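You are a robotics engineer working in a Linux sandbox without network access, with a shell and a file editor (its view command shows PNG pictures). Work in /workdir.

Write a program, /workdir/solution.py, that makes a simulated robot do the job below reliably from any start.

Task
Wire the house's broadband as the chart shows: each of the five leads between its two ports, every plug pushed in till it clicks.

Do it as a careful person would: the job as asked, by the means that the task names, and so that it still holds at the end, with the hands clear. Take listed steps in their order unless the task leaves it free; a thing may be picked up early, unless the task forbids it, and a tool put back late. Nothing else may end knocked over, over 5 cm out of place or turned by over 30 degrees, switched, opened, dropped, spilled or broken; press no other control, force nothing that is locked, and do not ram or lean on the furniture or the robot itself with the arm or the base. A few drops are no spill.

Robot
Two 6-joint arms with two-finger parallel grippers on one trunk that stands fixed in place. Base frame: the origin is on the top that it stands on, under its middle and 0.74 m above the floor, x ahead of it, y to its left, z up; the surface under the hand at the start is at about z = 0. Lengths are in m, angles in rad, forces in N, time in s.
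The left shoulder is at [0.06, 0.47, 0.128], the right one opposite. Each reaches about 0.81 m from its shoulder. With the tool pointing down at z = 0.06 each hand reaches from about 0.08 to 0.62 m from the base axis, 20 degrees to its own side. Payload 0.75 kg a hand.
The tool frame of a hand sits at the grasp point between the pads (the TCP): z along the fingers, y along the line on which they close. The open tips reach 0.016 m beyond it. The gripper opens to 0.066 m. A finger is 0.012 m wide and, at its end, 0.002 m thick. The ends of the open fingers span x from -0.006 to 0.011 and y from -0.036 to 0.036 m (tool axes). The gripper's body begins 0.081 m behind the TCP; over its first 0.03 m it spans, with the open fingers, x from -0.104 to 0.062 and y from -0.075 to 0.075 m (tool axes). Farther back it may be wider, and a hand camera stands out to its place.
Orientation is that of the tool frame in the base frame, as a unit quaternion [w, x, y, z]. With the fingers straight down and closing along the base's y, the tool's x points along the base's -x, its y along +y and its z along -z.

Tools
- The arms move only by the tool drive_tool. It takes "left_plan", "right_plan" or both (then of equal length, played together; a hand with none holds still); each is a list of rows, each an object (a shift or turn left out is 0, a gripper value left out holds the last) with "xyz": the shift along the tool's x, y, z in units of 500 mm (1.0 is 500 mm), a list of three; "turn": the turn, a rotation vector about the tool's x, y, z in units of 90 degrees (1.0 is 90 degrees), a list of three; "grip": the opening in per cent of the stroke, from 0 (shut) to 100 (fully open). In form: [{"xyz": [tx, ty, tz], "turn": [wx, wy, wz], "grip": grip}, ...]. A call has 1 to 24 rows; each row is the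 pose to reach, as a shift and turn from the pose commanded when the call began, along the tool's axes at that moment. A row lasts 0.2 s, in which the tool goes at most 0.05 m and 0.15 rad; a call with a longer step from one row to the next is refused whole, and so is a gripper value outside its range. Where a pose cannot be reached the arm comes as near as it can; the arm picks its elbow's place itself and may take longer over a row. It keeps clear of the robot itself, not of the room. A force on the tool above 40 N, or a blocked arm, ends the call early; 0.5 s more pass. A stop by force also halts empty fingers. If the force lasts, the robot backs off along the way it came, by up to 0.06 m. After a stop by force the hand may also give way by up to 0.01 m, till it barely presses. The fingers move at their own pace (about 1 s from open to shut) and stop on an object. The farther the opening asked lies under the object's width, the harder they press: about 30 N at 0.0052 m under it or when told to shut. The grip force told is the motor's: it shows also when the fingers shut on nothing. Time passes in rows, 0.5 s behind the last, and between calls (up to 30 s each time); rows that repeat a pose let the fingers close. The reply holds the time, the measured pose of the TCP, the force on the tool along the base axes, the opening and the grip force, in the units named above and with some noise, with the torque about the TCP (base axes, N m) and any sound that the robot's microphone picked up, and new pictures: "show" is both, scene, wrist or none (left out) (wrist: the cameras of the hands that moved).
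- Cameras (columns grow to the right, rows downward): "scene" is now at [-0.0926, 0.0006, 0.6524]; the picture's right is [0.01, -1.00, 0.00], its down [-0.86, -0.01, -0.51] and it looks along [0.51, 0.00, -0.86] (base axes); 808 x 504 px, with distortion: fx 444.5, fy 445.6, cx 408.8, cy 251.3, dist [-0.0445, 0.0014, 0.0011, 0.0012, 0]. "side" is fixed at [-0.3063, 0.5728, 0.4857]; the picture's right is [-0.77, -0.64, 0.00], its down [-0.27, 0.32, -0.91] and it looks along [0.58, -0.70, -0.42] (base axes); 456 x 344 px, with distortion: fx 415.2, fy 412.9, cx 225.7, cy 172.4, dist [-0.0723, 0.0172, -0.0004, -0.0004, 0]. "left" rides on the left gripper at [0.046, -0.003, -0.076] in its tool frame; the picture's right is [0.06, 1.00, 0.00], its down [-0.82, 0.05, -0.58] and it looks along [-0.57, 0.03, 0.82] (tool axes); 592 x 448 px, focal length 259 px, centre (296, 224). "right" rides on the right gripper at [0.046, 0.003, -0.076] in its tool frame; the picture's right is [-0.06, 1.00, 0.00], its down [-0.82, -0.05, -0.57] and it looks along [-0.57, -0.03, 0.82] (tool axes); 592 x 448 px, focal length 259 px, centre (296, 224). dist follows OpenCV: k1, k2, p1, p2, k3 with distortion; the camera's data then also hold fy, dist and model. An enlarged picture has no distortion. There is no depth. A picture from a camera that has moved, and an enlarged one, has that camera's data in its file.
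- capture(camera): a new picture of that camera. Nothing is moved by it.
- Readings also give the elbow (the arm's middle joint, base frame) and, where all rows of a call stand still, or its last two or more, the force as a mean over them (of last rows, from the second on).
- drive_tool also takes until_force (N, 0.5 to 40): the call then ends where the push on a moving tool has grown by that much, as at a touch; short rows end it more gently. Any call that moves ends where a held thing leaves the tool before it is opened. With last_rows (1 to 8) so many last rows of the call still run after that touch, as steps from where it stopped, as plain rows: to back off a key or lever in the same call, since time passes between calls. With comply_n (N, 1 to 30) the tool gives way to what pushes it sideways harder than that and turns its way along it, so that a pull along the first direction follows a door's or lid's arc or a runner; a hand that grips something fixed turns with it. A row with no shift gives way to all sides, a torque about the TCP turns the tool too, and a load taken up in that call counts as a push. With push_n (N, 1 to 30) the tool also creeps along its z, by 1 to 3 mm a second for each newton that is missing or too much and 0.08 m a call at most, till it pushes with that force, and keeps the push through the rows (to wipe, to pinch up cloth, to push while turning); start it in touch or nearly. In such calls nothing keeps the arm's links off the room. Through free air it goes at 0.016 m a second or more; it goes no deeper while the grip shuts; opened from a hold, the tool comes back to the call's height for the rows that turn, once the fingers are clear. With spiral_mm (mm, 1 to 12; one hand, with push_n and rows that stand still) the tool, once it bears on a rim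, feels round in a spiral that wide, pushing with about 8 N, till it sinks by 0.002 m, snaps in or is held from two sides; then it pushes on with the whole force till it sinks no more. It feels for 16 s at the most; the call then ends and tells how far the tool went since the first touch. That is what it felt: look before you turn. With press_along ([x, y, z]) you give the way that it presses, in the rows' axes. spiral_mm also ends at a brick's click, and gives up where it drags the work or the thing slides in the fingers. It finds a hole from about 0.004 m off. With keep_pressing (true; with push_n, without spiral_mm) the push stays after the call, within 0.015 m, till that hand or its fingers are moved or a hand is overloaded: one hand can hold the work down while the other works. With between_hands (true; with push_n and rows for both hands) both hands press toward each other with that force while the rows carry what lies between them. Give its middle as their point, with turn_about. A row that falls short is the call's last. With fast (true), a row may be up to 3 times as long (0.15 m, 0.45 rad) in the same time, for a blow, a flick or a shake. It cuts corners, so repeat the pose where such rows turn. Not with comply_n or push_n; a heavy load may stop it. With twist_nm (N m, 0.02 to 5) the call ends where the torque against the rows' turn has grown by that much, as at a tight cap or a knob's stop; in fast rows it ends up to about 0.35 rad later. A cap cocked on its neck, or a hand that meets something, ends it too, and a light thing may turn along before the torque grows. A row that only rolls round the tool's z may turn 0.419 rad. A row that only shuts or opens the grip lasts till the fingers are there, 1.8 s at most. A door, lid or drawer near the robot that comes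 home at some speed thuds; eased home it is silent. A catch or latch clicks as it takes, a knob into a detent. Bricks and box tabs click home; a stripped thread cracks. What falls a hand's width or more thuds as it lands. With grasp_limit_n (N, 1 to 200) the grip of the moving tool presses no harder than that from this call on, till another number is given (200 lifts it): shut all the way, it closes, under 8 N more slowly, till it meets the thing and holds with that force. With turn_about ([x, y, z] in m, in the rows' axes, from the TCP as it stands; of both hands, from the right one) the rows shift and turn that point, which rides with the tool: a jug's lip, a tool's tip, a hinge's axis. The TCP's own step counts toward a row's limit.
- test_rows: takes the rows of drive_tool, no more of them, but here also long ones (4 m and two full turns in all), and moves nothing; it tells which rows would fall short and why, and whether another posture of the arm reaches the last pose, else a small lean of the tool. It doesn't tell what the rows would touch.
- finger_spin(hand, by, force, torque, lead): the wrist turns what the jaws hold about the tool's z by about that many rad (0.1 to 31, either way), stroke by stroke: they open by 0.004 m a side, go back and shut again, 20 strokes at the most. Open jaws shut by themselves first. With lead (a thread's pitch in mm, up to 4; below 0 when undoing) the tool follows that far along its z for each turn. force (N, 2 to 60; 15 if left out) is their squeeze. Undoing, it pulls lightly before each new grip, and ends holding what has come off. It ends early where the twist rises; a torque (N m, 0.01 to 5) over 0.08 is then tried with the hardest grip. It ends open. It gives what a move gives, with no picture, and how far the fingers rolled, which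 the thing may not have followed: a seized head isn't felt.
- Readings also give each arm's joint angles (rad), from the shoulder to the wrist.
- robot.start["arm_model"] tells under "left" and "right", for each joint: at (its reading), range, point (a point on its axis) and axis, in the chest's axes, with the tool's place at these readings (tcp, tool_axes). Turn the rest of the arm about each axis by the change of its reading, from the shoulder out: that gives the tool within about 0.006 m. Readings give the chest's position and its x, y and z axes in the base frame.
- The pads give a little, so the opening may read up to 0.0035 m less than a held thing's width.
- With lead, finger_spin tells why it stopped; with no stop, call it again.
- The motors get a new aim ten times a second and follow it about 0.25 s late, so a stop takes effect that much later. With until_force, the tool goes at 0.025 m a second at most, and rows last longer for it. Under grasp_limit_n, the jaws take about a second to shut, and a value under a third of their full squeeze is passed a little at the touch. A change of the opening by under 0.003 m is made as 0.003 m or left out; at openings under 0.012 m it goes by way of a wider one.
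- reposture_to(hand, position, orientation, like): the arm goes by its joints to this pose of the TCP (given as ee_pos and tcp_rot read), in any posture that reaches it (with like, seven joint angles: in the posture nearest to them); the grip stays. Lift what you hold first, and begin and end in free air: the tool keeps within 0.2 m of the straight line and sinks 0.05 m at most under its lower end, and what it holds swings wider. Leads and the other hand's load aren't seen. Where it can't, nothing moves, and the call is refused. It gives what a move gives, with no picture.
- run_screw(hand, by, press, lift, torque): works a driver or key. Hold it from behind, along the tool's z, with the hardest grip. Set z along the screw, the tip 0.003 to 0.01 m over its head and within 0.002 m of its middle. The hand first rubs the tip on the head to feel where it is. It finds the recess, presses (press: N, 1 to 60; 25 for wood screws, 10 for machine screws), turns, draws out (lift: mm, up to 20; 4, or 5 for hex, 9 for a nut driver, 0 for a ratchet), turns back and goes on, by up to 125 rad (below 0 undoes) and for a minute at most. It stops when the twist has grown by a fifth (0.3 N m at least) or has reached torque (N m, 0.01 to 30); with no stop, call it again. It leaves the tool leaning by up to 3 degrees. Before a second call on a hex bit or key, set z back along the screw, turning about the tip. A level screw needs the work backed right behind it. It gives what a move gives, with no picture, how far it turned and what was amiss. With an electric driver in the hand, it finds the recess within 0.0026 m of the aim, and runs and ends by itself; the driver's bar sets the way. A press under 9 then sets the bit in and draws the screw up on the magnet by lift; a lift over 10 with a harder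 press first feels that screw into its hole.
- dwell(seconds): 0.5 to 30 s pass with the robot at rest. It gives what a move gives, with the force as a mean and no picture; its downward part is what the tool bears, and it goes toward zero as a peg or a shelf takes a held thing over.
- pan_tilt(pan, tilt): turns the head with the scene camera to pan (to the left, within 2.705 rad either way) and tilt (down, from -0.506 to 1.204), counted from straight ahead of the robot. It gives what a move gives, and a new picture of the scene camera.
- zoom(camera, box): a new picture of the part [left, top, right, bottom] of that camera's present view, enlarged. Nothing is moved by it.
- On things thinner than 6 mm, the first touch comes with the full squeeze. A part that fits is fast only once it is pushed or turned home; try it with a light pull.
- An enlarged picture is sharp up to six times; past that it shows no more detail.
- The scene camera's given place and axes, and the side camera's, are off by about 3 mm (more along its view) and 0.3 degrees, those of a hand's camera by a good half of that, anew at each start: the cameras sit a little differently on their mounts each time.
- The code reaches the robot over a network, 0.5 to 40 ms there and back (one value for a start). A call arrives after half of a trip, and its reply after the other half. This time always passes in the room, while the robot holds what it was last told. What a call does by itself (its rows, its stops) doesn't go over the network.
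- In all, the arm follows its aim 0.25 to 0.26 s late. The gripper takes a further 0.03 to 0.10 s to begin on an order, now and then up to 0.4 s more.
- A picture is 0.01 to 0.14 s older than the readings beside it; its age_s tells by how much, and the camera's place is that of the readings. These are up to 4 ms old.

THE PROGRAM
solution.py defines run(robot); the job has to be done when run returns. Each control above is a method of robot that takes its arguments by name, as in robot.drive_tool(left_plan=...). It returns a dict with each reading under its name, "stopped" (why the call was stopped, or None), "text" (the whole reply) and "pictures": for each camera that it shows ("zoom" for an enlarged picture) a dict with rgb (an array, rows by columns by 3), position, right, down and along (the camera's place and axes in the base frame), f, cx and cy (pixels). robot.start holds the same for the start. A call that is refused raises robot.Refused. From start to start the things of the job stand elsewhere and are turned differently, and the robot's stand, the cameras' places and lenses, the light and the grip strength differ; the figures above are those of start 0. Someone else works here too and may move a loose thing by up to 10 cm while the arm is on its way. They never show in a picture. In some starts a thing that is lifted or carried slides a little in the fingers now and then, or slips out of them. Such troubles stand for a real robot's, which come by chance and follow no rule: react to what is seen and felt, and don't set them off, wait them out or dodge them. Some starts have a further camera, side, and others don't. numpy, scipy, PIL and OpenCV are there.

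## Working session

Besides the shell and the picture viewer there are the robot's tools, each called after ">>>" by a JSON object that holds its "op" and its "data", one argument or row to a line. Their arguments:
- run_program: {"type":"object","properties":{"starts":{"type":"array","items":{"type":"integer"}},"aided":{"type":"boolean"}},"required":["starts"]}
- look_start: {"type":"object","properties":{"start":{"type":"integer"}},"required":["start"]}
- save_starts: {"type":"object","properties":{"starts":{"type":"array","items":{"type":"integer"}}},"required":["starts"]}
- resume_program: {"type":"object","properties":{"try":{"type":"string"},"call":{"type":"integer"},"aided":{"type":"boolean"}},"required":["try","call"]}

Start 0 reads:
time_s: 0.0
left_ee_pos: [0.281, 0.0651, 0.2797]
left_tcp_rot: [-0.004, 0.003, 1.0, 0.009]
left_wrist_force: [0.0, -0.2, 0.4]
left_wrist_torque: [0.0, 0.01, 0.0]
left_gripper_width: 0.066
left_grip_force: 0.1
left_joint angles: [1.072, 0.454, 0.0, 0.749, 0.0, 1.958, 1.066]
left_elbow: [0.149, 0.308, 0.372]
right_ee_pos: [0.3409, -0.2409, 0.2605]
right_tcp_rot: [-0.005, -0.002, 1.0, -0.005]
right_wrist_force: [0.0, 0.3, 0.7]
right_wrist_torque: [0.0, -0.04, 0.02]
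right_gripper_width: 0.066
right_grip_force: 0.1
right_joint angles: [0.684, 0.026, 0.0, 1.433, 0.0, 1.698, 0.681]
right_elbow: [0.112, -0.4281, 0.4259]
chest position: [0.0001, 0.0, 0.128]
chest axes: [[1.0, 0.0, 0.0], [0.0, 1.0, 0.0], [0.0, 0.0, 1.0]]
head pan, tilt: [0.009, 1.035]
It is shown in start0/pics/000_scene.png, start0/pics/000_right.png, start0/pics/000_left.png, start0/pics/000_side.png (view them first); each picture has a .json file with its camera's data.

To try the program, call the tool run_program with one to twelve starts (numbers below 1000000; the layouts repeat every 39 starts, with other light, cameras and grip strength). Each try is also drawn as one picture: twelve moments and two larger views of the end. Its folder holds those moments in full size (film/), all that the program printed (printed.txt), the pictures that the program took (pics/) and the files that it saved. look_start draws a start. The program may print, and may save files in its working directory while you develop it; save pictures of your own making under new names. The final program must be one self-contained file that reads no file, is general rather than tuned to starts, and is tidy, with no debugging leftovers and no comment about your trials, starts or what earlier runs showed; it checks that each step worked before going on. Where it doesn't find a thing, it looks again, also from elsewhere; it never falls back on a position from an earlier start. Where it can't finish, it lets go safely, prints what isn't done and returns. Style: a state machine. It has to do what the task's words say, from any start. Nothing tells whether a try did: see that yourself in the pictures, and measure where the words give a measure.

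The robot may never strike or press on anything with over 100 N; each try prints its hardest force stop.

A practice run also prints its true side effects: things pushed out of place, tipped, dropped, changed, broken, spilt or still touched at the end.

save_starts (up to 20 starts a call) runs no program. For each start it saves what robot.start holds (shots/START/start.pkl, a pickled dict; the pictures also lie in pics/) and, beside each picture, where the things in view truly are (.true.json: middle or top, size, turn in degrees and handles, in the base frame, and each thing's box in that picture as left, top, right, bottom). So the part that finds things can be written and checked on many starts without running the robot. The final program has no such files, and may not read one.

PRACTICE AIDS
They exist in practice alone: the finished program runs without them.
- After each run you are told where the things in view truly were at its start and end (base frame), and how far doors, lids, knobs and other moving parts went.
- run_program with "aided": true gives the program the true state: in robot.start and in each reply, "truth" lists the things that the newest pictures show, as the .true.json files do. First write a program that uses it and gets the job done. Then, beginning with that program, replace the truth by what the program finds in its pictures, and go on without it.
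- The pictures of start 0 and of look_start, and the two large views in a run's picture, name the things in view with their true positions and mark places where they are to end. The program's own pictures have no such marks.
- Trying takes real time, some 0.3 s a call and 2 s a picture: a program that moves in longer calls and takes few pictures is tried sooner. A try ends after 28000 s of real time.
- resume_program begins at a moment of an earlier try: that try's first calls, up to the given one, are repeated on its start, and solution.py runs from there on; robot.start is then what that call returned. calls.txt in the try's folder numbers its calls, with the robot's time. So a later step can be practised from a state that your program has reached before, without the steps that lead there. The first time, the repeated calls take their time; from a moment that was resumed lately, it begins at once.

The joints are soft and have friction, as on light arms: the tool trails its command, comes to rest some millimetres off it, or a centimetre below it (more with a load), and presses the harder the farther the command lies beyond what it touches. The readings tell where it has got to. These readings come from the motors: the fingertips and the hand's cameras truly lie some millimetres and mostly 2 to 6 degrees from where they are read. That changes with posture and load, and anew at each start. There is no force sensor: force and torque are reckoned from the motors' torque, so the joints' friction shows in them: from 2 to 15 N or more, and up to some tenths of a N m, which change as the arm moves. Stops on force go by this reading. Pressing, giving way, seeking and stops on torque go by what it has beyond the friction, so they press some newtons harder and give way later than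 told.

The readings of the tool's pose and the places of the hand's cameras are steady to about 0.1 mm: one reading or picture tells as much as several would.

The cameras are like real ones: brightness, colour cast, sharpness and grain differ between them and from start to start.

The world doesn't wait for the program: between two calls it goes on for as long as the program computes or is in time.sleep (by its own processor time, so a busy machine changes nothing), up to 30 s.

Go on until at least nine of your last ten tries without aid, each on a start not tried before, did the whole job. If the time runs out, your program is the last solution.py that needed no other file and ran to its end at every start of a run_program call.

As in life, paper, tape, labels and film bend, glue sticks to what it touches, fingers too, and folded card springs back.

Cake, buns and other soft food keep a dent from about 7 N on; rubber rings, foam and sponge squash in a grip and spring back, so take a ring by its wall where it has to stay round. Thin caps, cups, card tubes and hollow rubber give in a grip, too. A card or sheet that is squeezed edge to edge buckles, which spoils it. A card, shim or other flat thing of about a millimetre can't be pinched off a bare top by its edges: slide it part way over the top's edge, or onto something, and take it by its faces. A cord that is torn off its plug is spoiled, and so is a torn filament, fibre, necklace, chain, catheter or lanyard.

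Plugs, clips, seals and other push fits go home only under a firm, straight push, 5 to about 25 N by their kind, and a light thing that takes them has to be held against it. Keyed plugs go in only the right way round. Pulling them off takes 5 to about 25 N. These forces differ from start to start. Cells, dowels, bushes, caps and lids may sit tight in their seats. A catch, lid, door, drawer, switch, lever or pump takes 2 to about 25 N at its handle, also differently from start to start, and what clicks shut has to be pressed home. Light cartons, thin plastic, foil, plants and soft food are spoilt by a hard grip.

```bash
cd /workdir; ls -laR . | head -50; cat start0/pics/*.json; nproc; free -g; python3 -V; pip list 2>/dev/null
```

```text
.:
total 16
drwxr-xr-x  4 agent agent 4096 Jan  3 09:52 .
drwxr-xr-x 22 root  root  4096 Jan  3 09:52 ..
drwxr-xr-x  2 agent agent 4096 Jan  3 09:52 pics
drwxr-xr-x  3 agent agent 4096 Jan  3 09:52 start0

./pics:
total 8
drwxr-xr-x 2 agent agent 4096 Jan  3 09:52 .
drwxr-xr-x 4 agent agent 4096 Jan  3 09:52 ..

./start0:
total 12
drwxr-xr-x 3 agent agent 4096 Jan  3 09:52 .
drwxr-xr-x 4 agent agent 4096 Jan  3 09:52 ..
drwxr-xr-x 2 agent agent 4096 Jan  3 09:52 pics

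./start0/pics:
total 1512
drwxr-xr-x 2 agent agent   4096 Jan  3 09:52 .
drwxr-xr-x 3 agent agent   4096 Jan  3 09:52 ..
-rw-r--r-- 1 agent agent    198 Jan  1  1970 000_left.json
-rw-r--r-- 1 agent agent 356946 Jan  1  1970 000_left.png
-rw-r--r-- 1 agent agent    200 Jan  1  1970 000_right.json
-rw-r--r-- 1 agent agent 369160 Jan  1  1970 000_right.png
-rw-r--r-- 1 agent agent    274 Jan  1  1970 000_scene.json
-rw-r--r-- 1 agent agent 514536 Jan  1  1970 000_scene.png
-rw-r--r-- 1 agent agent    279 Jan  1  1970 000_side.json
-rw-r--r-- 1 agent agent 272000 Jan  1  1970 000_side.png
{"position": [0.2347, 0.0612, 0.3564], "right": [-0.0557, 0.9983, 0.0179], "down": [0.8215, 0.0357, 0.5691], "along": [0.5674, 0.0464, -0.8221], "f": 259.4, "cx": 296.0, "cy": 224.0, "age_s": 0.036}{"position": [0.2951, -0.2368, 0.3381], "right": [0.0567, 0.9983, -0.0096], "down": [0.823, -0.0414, 0.5664], "along": [0.5652, -0.0401, -0.8241], "f": 259.4, "cx": 296.0, "cy": 224.0, "age_s": 0.037}{"position": [-0.0926, 0.0006, 0.6524], "right": [0.0091, -1.0, 0.0], "down": [-0.8597, -0.0078, -0.5108], "along": [0.5108, 0.0046, -0.8597], "f": 444.5, "cx": 408.8, "cy": 251.3, "fy": 445.6, "dist": [-0.0445, 0.0014, 0.0011, 0.0012, 0], "model": "radial", "age_s": 0.023}{"position": [-0.3063, 0.5728, 0.4857], "right": [-0.7668, -0.6419, 0.0], "down": [-0.2671, 0.3191, -0.9093], "along": [0.5837, -0.6972, -0.4161], "f": 415.2, "cx": 225.7, "cy": 172.4, "fy": 412.9, "dist": [-0.0723, 0.0172, -0.0004, -0.0004, 0], "model": "radial", "age_s": 0.11}2
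               total        used        free      shared  buff/cache   available
Mem:               3           0           3           0           0           3
Swap:              0           0           0
Python 3.13.15
```

View /workdir/start0/pics/000_scene.png

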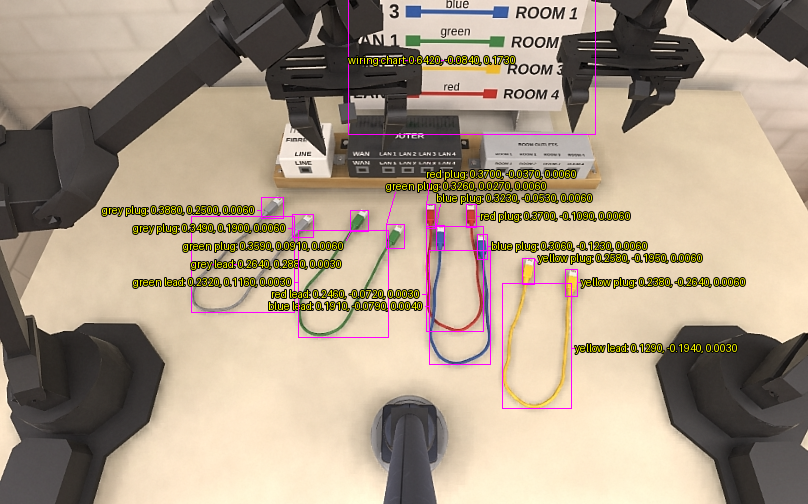

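View /workdir/start0/pics/000_right.png

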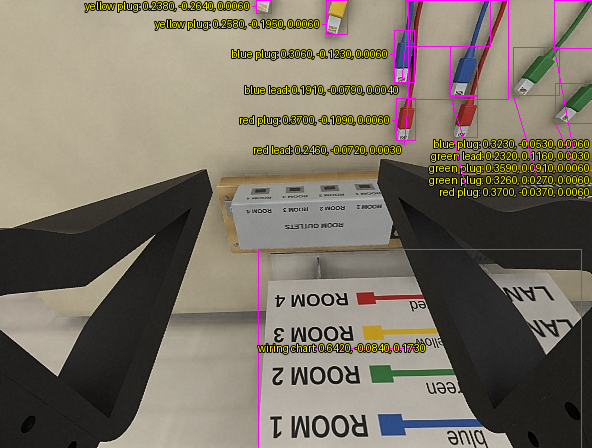

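View /workdir/start0/pics/000_left.png

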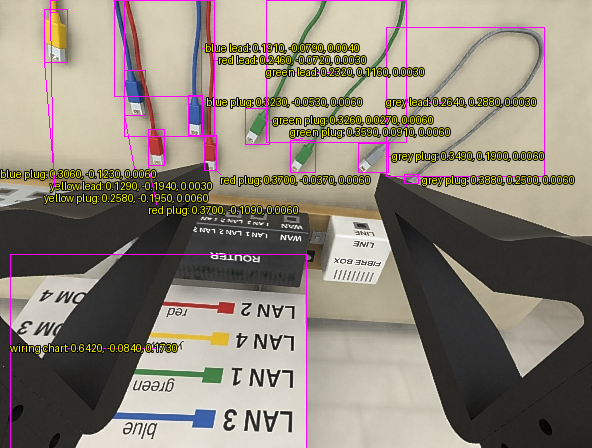

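View /workdir/start0/pics/000_side.png

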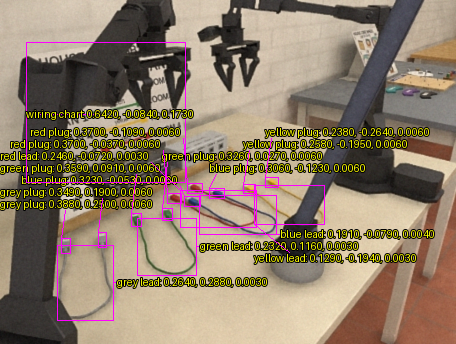

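>>> {"op": "save_starts", "data": {
  "starts": [0,1,2,3,4,5,6,7,8,9,10,11,12,13,14,15,16,17,18,19]
}}

```text
shots/0: start.pkl, pics/000_scene.true.json, pics/000_right.true.json, pics/000_left.true.json, pics/000_side.true.json
shots/1: start.pkl, pics/000_scene.true.json, pics/000_right.true.json, pics/000_left.true.json, pics/000_side.true.json
shots/2: start.pkl, pics/000_scene.true.json, pics/000_right.true.json, pics/000_left.true.json, pics/000_side.true.json
shots/3: start.pkl, pics/000_scene.true.json, pics/000_right.true.json, pics/000_left.true.json, pics/000_side.true.json
shots/4: start.pkl, pics/000_scene.true.json, pics/000_right.true.json, pics/000_left.true.json, pics/000_side.true.json
shots/5: start.pkl, pics/000_scene.true.json, pics/000_right.true.json, pics/000_left.true.json, pics/000_side.true.json
shots/6: start.pkl, pics/000_scene.true.json, pics/000_right.true.json, pics/000_left.true.json, pics/000_side.true.json
shots/7: start.pkl, pics/000_scene.true.json, pics/000_right.true.json, pics/000_left.true.json, pics/000_side.true.json
shots/8: start.pkl, pics/000_scene.true.json, pics/000_right.true.json, pics/000_left.true.json, pics/000_side.true.json
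shots/9: start.pkl, pics/000_scene.true.json, pics/000_right.true.json, pics/000_left.true.json, pics/000_side.true.json
shots/10: start.pkl, pics/000_scene.true.json, pics/000_right.true.json, pics/000_left.true.json, pics/000_side.true.json
shots/11: start.pkl, pics/000_scene.true.json, pics/000_right.true.json, pics/000_left.true.json, pics/000_side.true.json
shots/12: start.pkl, pics/000_scene.true.json, pics/000_right.true.json, pics/000_left.true.json, pics/000_side.true.json
shots/13: start.pkl, pics/000_scene.true.json, pics/000_right.true.json, pics/000_left.true.json, pics/000_side.true.json
shots/14: start.pkl, pics/000_scene.true.json, pics/000_right.true.json, pics/000_left.true.json, pics/000_side.true.json
shots/15: start.pkl, pics/000_scene.true.json, pics/000_right.true.json, pics/000_left.true.json, pics/000_side.true.json
shots/16: start.pkl, pics/000_scene.true.json, pics/000_right.true.json, pics/000_left.true.json, pics/000_side.true.json
shots/17: start.pkl, pics/000_scene.true.json, pics/000_right.true.json, pics/000_left.true.json, pics/000_side.true.json
shots/18: start.pkl, pics/000_scene.true.json, pics/000_right.true.json, pics/000_left.true.json, pics/000_side.true.json
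shots/19: start.pkl, pics/000_scene.true.json, pics/000_right.true.json, pics/000_left.true.json, pics/000_side.true.json
```

```bash
cd /workdir; cat shots/0/pics/000_scene.true.json; echo; python3 -c "
import pickle, numpy as np
d=pickle.load(open('shots/0/start.pkl','rb'))
for k,v in d.items():
    if k=='pictures':
        for c,p in v.items(): print(c,{a:(b.shape if hasattr(b,'shape') and b.ndim>1 else b) for a,b in p.items()})
    else: print(k,repr(v))
"
```

```text
{"time_s": 0.0, "things": [{"name": "grey lead", "centre": [0.264, 0.288, 0.003], "corners": [[0.191, 0.295, 0.002], [0.331, 0.202, 0.006], [0.37, 0.262, 0.006], [0.213, 0.353, 0.002]], "top_z": 0.006, "box": [191, 216, 294, 312]}, {"name": "grey plug", "centre": [0.388, 0.25, 0.006], "size": [0.014, 0.012, 0.047], "yaw": -123.0, "tilt": 90, "foot_top_z": [0.0, 0.012], "box": [261, 197, 283, 218]}, {"name": "grey plug", "centre": [0.349, 0.19, 0.006], "size": [0.014, 0.012, 0.047], "yaw": -123.0, "tilt": 90, "foot_top_z": [0.0, 0.012], "box": [292, 214, 313, 237]}, {"name": "blue lead", "centre": [0.191, -0.079, 0.004], "corners": [[0.122, -0.109, 0.002], [0.284, -0.123, 0.006], [0.302, -0.051, 0.006], [0.119, -0.043, 0.004]], "top_z": 0.007, "box": [429, 250, 490, 364]}, {"name": "blue plug", "centre": [0.323, -0.053, 0.006], "size": [0.014, 0.012, 0.047], "yaw": -94.0, "tilt": 90, "foot_top_z": [0.0, 0.012], "box": [436, 225, 444, 250]}, {"name": "blue plug", "centre": [0.306, -0.123, 0.006], "size": [0.014, 0.012, 0.047], "yaw": -90.0, "tilt": 90, "foot_top_z": [0.0, 0.012], "box": [477, 234, 487, 259]}, {"name": "green lead", "centre": [0.232, 0.116, 0.003], "corners": [[0.152, 0.124, 0.002], [0.307, 0.037, 0.006], [0.34, 0.101, 0.006], [0.175, 0.172, 0.002]], "top_z": 0.006, "box": [298, 230, 388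, 337]}, {"name": "green plug", "centre": [0.359, 0.091, 0.006], "size": [0.014, 0.012, 0.047], "yaw": -117.0, "tilt": 90, "foot_top_z": [0.0, 0.012], "box": [350, 210, 368, 231]}, {"name": "green plug", "centre": [0.326, 0.027, 0.006], "size": [0.014, 0.012, 0.047], "yaw": -117.0, "tilt": 90, "foot_top_z": [0.0, 0.012], "box": [386, 224, 404, 248]}, {"name": "yellow lead", "centre": [0.129, -0.194, 0.003], "corners": [[0.049, -0.195, 0.002], [0.217, -0.258, 0.006], [0.238, -0.189, 0.006], [0.066, -0.144, 0.002]], "top_z": 0.006, "box": [502, 283, 571, 408]}, {"name": "yellow plug", "centre": [0.258, -0.195, 0.006], "size": [0.014, 0.012, 0.047], "yaw": -106.0, "tilt": 90, "foot_top_z": [0.0, 0.012], "box": [522, 258, 534, 284]}, {"name": "yellow plug", "centre": [0.238, -0.264, 0.006], "size": [0.014, 0.012, 0.047], "yaw": -107.0, "tilt": 90, "foot_top_z": [0.0, 0.012], "box": [565, 269, 577, 296]}, {"name": "red lead", "centre": [0.246, -0.072, 0.003], "corners": [[0.171, -0.042, 0.002], [0.173, -0.101, 0.002], [0.349, -0.108, 0.006], [0.349, -0.036, 0.006]], "top_z": 0.006, "box": [426, 226, 483, 331]}, {"name": "red plug", "centre": [0.37, -0.037, 0.006], "size": [0.014, 0.012, 0.047], "yaw": -91.0, "tilt": 90, "foot_top_z": [0.0, 0.012], "box": [426, 204, 435, 228]}, {"name": "red plug", "centre": [0.37, -0.109, 0.006], "size": [0.014, 0.012, 0.047], "yaw": -91.0, "tilt": 90, "foot_top_z": [0.0, 0.012], "box": [466, 204, 476, 227]}, {"name": "wiring chart", "centre": [0.642, -0.084, 0.173], "size": [0.42, 0.125, 0.346], "yaw": -90.0, "tilt": 0, "foot_top_z": [0.0, 0.346], "box": [348, -19, 595, 134]}]}
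stopped None
text 'time_s: 0.0\nleft_ee_pos: [0.281, 0.0651, 0.2797]\nleft_tcp_rot: [-0.004, 0.003, 1.0, 0.009]\nleft_wrist_force: [0.0, -0.2, 0.4]\nleft_wrist_torque: [0.0, 0.01, 0.0]\nleft_gripper_width: 0.066\nleft_grip_force: 0.1\nleft_joint angles: [1.072, 0.454, 0.0, 0.749, 0.0, 1.958, 1.066]\nleft_elbow: [0.149, 0.308, 0.372]\nright_ee_pos: [0.3409, -0.2409, 0.2605]\nright_tcp_rot: [-0.005, -0.002, 1.0, -0.005]\nright_wrist_force: [0.0, 0.3, 0.7]\nright_wrist_torque: [0.0, -0.04, 0.02]\nright_gripper_width: 0.066\nright_grip_force: 0.1\nright_joint angles: [0.684, 0.026, 0.0, 1.433, 0.0, 1.698, 0.681]\nright_elbow: [0.112, -0.4281, 0.4259]\nchest position: [0.0001, 0.0, 0.128]\nchest axes: [[1.0, 0.0, 0.0], [0.0, 1.0, 0.0], [0.0, 0.0, 1.0]]\nhead pan, tilt: [0.009, 1.035]'
time_s 0.0
left_ee_pos [0.281, 0.0651, 0.2797]
left_tcp_rot [-0.004, 0.003, 1.0, 0.009]
left_wrist_force [0.0, -0.2, 0.4]
left_wrist_torque [0.0, 0.01, 0.0]
left_gripper_width 0.066
left_grip_force 0.1
left_joint angles [1.072, 0.454, 0.0, 0.749, 0.0, 1.958, 1.066]
left_elbow [0.149, 0.308, 0.372]
right_ee_pos [0.3409, -0.2409, 0.2605]
right_tcp_rot [-0.005, -0.002, 1.0, -0.005]
right_wrist_force [0.0, 0.3, 0.7]
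right_wrist_torque [0.0, -0.04, 0.02]
right_gripper_width 0.066
right_grip_force 0.1
right_joint angles [0.684, 0.026, 0.0, 1.433, 0.0, 1.698, 0.681]
right_elbow [0.112, -0.4281, 0.4259]
chest position [0.0001, 0.0, 0.128]
chest axes [[1.0, 0.0, 0.0], [0.0, 1.0, 0.0], [0.0, 0.0, 1.0]]
head pan, tilt [0.009, 1.035]
scene {'position': array([-9.260e-02,  6.000e-04,  6.524e-01]), 'right': array([ 0.0091, -1.    ,  0.    ]), 'down': array([-0.8597, -0.0078, -0.5108]), 'along': array([ 0.5108,  0.0046, -0.8597]), 'f': 444.5, 'cx': 408.8, 'cy': 251.3, 'fy': 445.6, 'dist': array([-0.0445,  0.0014,  0.0011,  0.0012,  0.    ]), 'model': 'radial', 'age_s': 0.023, 'rgb': (504, 808, 3)}
right {'position': array([ 0.2951, -0.2368,  0.3381]), 'right': array([ 0.0567,  0.9983, -0.0096]), 'down': array([ 0.823 , -0.0414,  0.5664]), 'along': array([ 0.5652, -0.0401, -0.8241]), 'f': 259.4, 'cx': 296.0, 'cy': 224.0, 'age_s': 0.037, 'rgb': (448, 592, 3)}
left {'position': array([0.2347, 0.0612, 0.3564]), 'right': array([-0.0557,  0.9983,  0.0179]), 'down': array([0.8215, 0.0357, 0.5691]), 'along': array([ 0.5674,  0.0464, -0.8221]), 'f': 259.4, 'cx': 296.0, 'cy': 224.0, 'age_s': 0.036, 'rgb': (448, 592, 3)}
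side {'position': array([-0.3063,  0.5728,  0.4857]), 'right': array([-0.7668, -0.6419,  0.    ]), 'down': array([-0.2671,  0.3191, -0.9093]), 'along': array([ 0.5837, -0.6972, -0.4161]), 'f': 415.2, 'cx': 225.7, 'cy': 172.4, 'fy': 412.9, 'dist': array([-0.0723,  0.0172, -0.0004, -0.0004,  0.    ]), 'model': 'radial', 'age_s': 0.11, 'rgb': (344, 456, 3)}
arm_model {'left': {'at': [1.07163, 0.45396, 0.0, 0.7491, -0.00017, 1.95774, 1.06605], 'range': [[-3.05433, 3.05433], [-1.81514, 1.22173], [0.0, 0.0], [0.03491, 3.10669], [-3.05433, 3.05433], [-1.8326, 2.19911], [-3.05433, 3.05433]], 'point': [[0.06, 0.47, -0.048], [0.06, 0.47, 0.0], [0.06, 0.47, 0.0], [0.1486, 0.3075, 0.2435], [0.2379, 0.1437, 0.3155], [0.2826, 0.0618, 0.3514], [0.2817, 0.0635, 0.2467]], 'axis': [[0.0, 0.0, -1.0], [0.878, 0.4787, 0.0], [0.0, 0.0, 0.0], [0.878, 0.4787, 0.0], [-0.4467, 0.8192, -0.3596], [0.8779, 0.4788, 0.0002], [0.009, -0.0168, 0.9998]], 'slides': [False, False, False, False, False, False, False], 'tcp': [0.2809, 0.0651, 0.1517], 'tool_axes': [[-1.0, 0.0046, 0.0083], [0.0048, 0.9998, 0.0168], [-0.0082, 0.0168, -0.9998]]}, 'right': {'at': [0.68399, 0.02566, 0.0, 1.43204, -0.00017, 1.6989, 0.6805], 'range': [[-3.05433, 3.05433], [-1.81514, 1.22173], [0.0, 0.0], [0.03491, 3.10669], [-3.05433, 3.05433], [-1.8326, 2.19911], [-3.05433, 3.05433]], 'point': [[0.06, -0.47, -0.048], [0.06, -0.47, 0.0], [0.06, -0.47, 0.0], [0.1121, -0.4275, 0.2984], [0.2661, -0.3019, 0.321], [0.3431, -0.2391, 0.3322], [0.3419, -0.2402, 0.2275]], 'axis': [[0.0, 0.0, 1.0], [-0.6319, 0.775, 0.0], [0.0, 0.0, 0.0], [-0.6319, 0.775, 0.0], [0.7701, 0.6279, 0.1127], [-0.6319, 0.775, -0.0002], [-0.0116, -0.0097, -0.9999]], 'slides': [False, False, False, False, False, False, False], 'tcp': [0.3409, -0.2411, 0.1325], 'tool_axes':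 [[-0.9999, -0.0027, 0.0108], [-0.0028, 1.0, -0.0097], [-0.0108, -0.0097, -0.9999]]}}
```

>>> {"op": "save_starts", "data": {
  "starts": [20,21,22,23,24,25,26]
}}

```text
shots/20: start.pkl, pics/000_scene.true.json, pics/000_right.true.json, pics/000_left.true.json, pics/000_side.true.json
shots/21: start.pkl, pics/000_scene.true.json, pics/000_right.true.json, pics/000_left.true.json, pics/000_side.true.json
shots/22: start.pkl, pics/000_scene.true.json, pics/000_right.true.json, pics/000_left.true.json, pics/000_side.true.json
shots/23: start.pkl, pics/000_scene.true.json, pics/000_right.true.json, pics/000_left.true.json, pics/000_side.true.json
shots/24: start.pkl, pics/000_scene.true.json, pics/000_right.true.json, pics/000_left.true.json, pics/000_side.true.json
shots/25: start.pkl, pics/000_scene.true.json, pics/000_right.true.json, pics/000_left.true.json, pics/000_side.true.json
shots/26: start.pkl, pics/000_scene.true.json, pics/000_right.true.json, pics/000_left.true.json, pics/000_side.true.json
```

```bash
cd /workdir; mkdir -p dev/v; cat > dev/mont.py <<'E'
import sys,cv2,numpy as np
def mont(ims,cols,scale=1,labels=None):
    ims=[cv2.imread(i) if isinstance(i,str) else i for i in ims]
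    h=max(i.shape[0] for i in ims); w=max(i.shape[1] for i in ims)
    rows=(len(ims)+cols-1)//cols
    out=np.zeros((rows*h,cols*w,3),np.uint8)
    for k,i in enumerate(ims):
        i=i.copy()
        if labels: cv2.putText(i,str(labels[k]),(5,int(22/scale)),0,0.7/scale,(0,0,255),max(1,int(2/scale)))
        out[k//cols*h:k//cols*h+i.shape[0],k%cols*w:k%cols*w+i.shape[1]]=i
    return cv2.resize(out,None,fx=scale,fy=scale,interpolation=cv2.INTER_AREA if scale<1 else cv2.INTER_CUBIC)
if __name__=='__main__':
    out,cols,scale=sys.argv[1],int(sys.argv[2]),float(sys.argv[3])
    fs=sys.argv[4:]
    cv2.imwrite(out,mont(fs,cols,scale,[f.split('/')[-1][:-4] if 'shots' not in f else f.split('/')[1] for f in fs]))
E
python3 dev/mont.py dev/v/a.png 3 0.8 $(for i in 1 2 3 4 5 6 7 8 9; do echo shots/$i/pics/000_scene.png; done)
python3 dev/mont.py dev/v/b.png 3 0.8 $(for i in 10 11 12 13 14 15 16 17 18; do echo shots/$i/pics/000_scene.png; done)
python3 dev/mont.py dev/v/c.png 3 0.8 $(for i in 19 20 21 22 23 24 25 26 0; do echo shots/$i/pics/000_scene.png; done)
```

```text
(no output)
```

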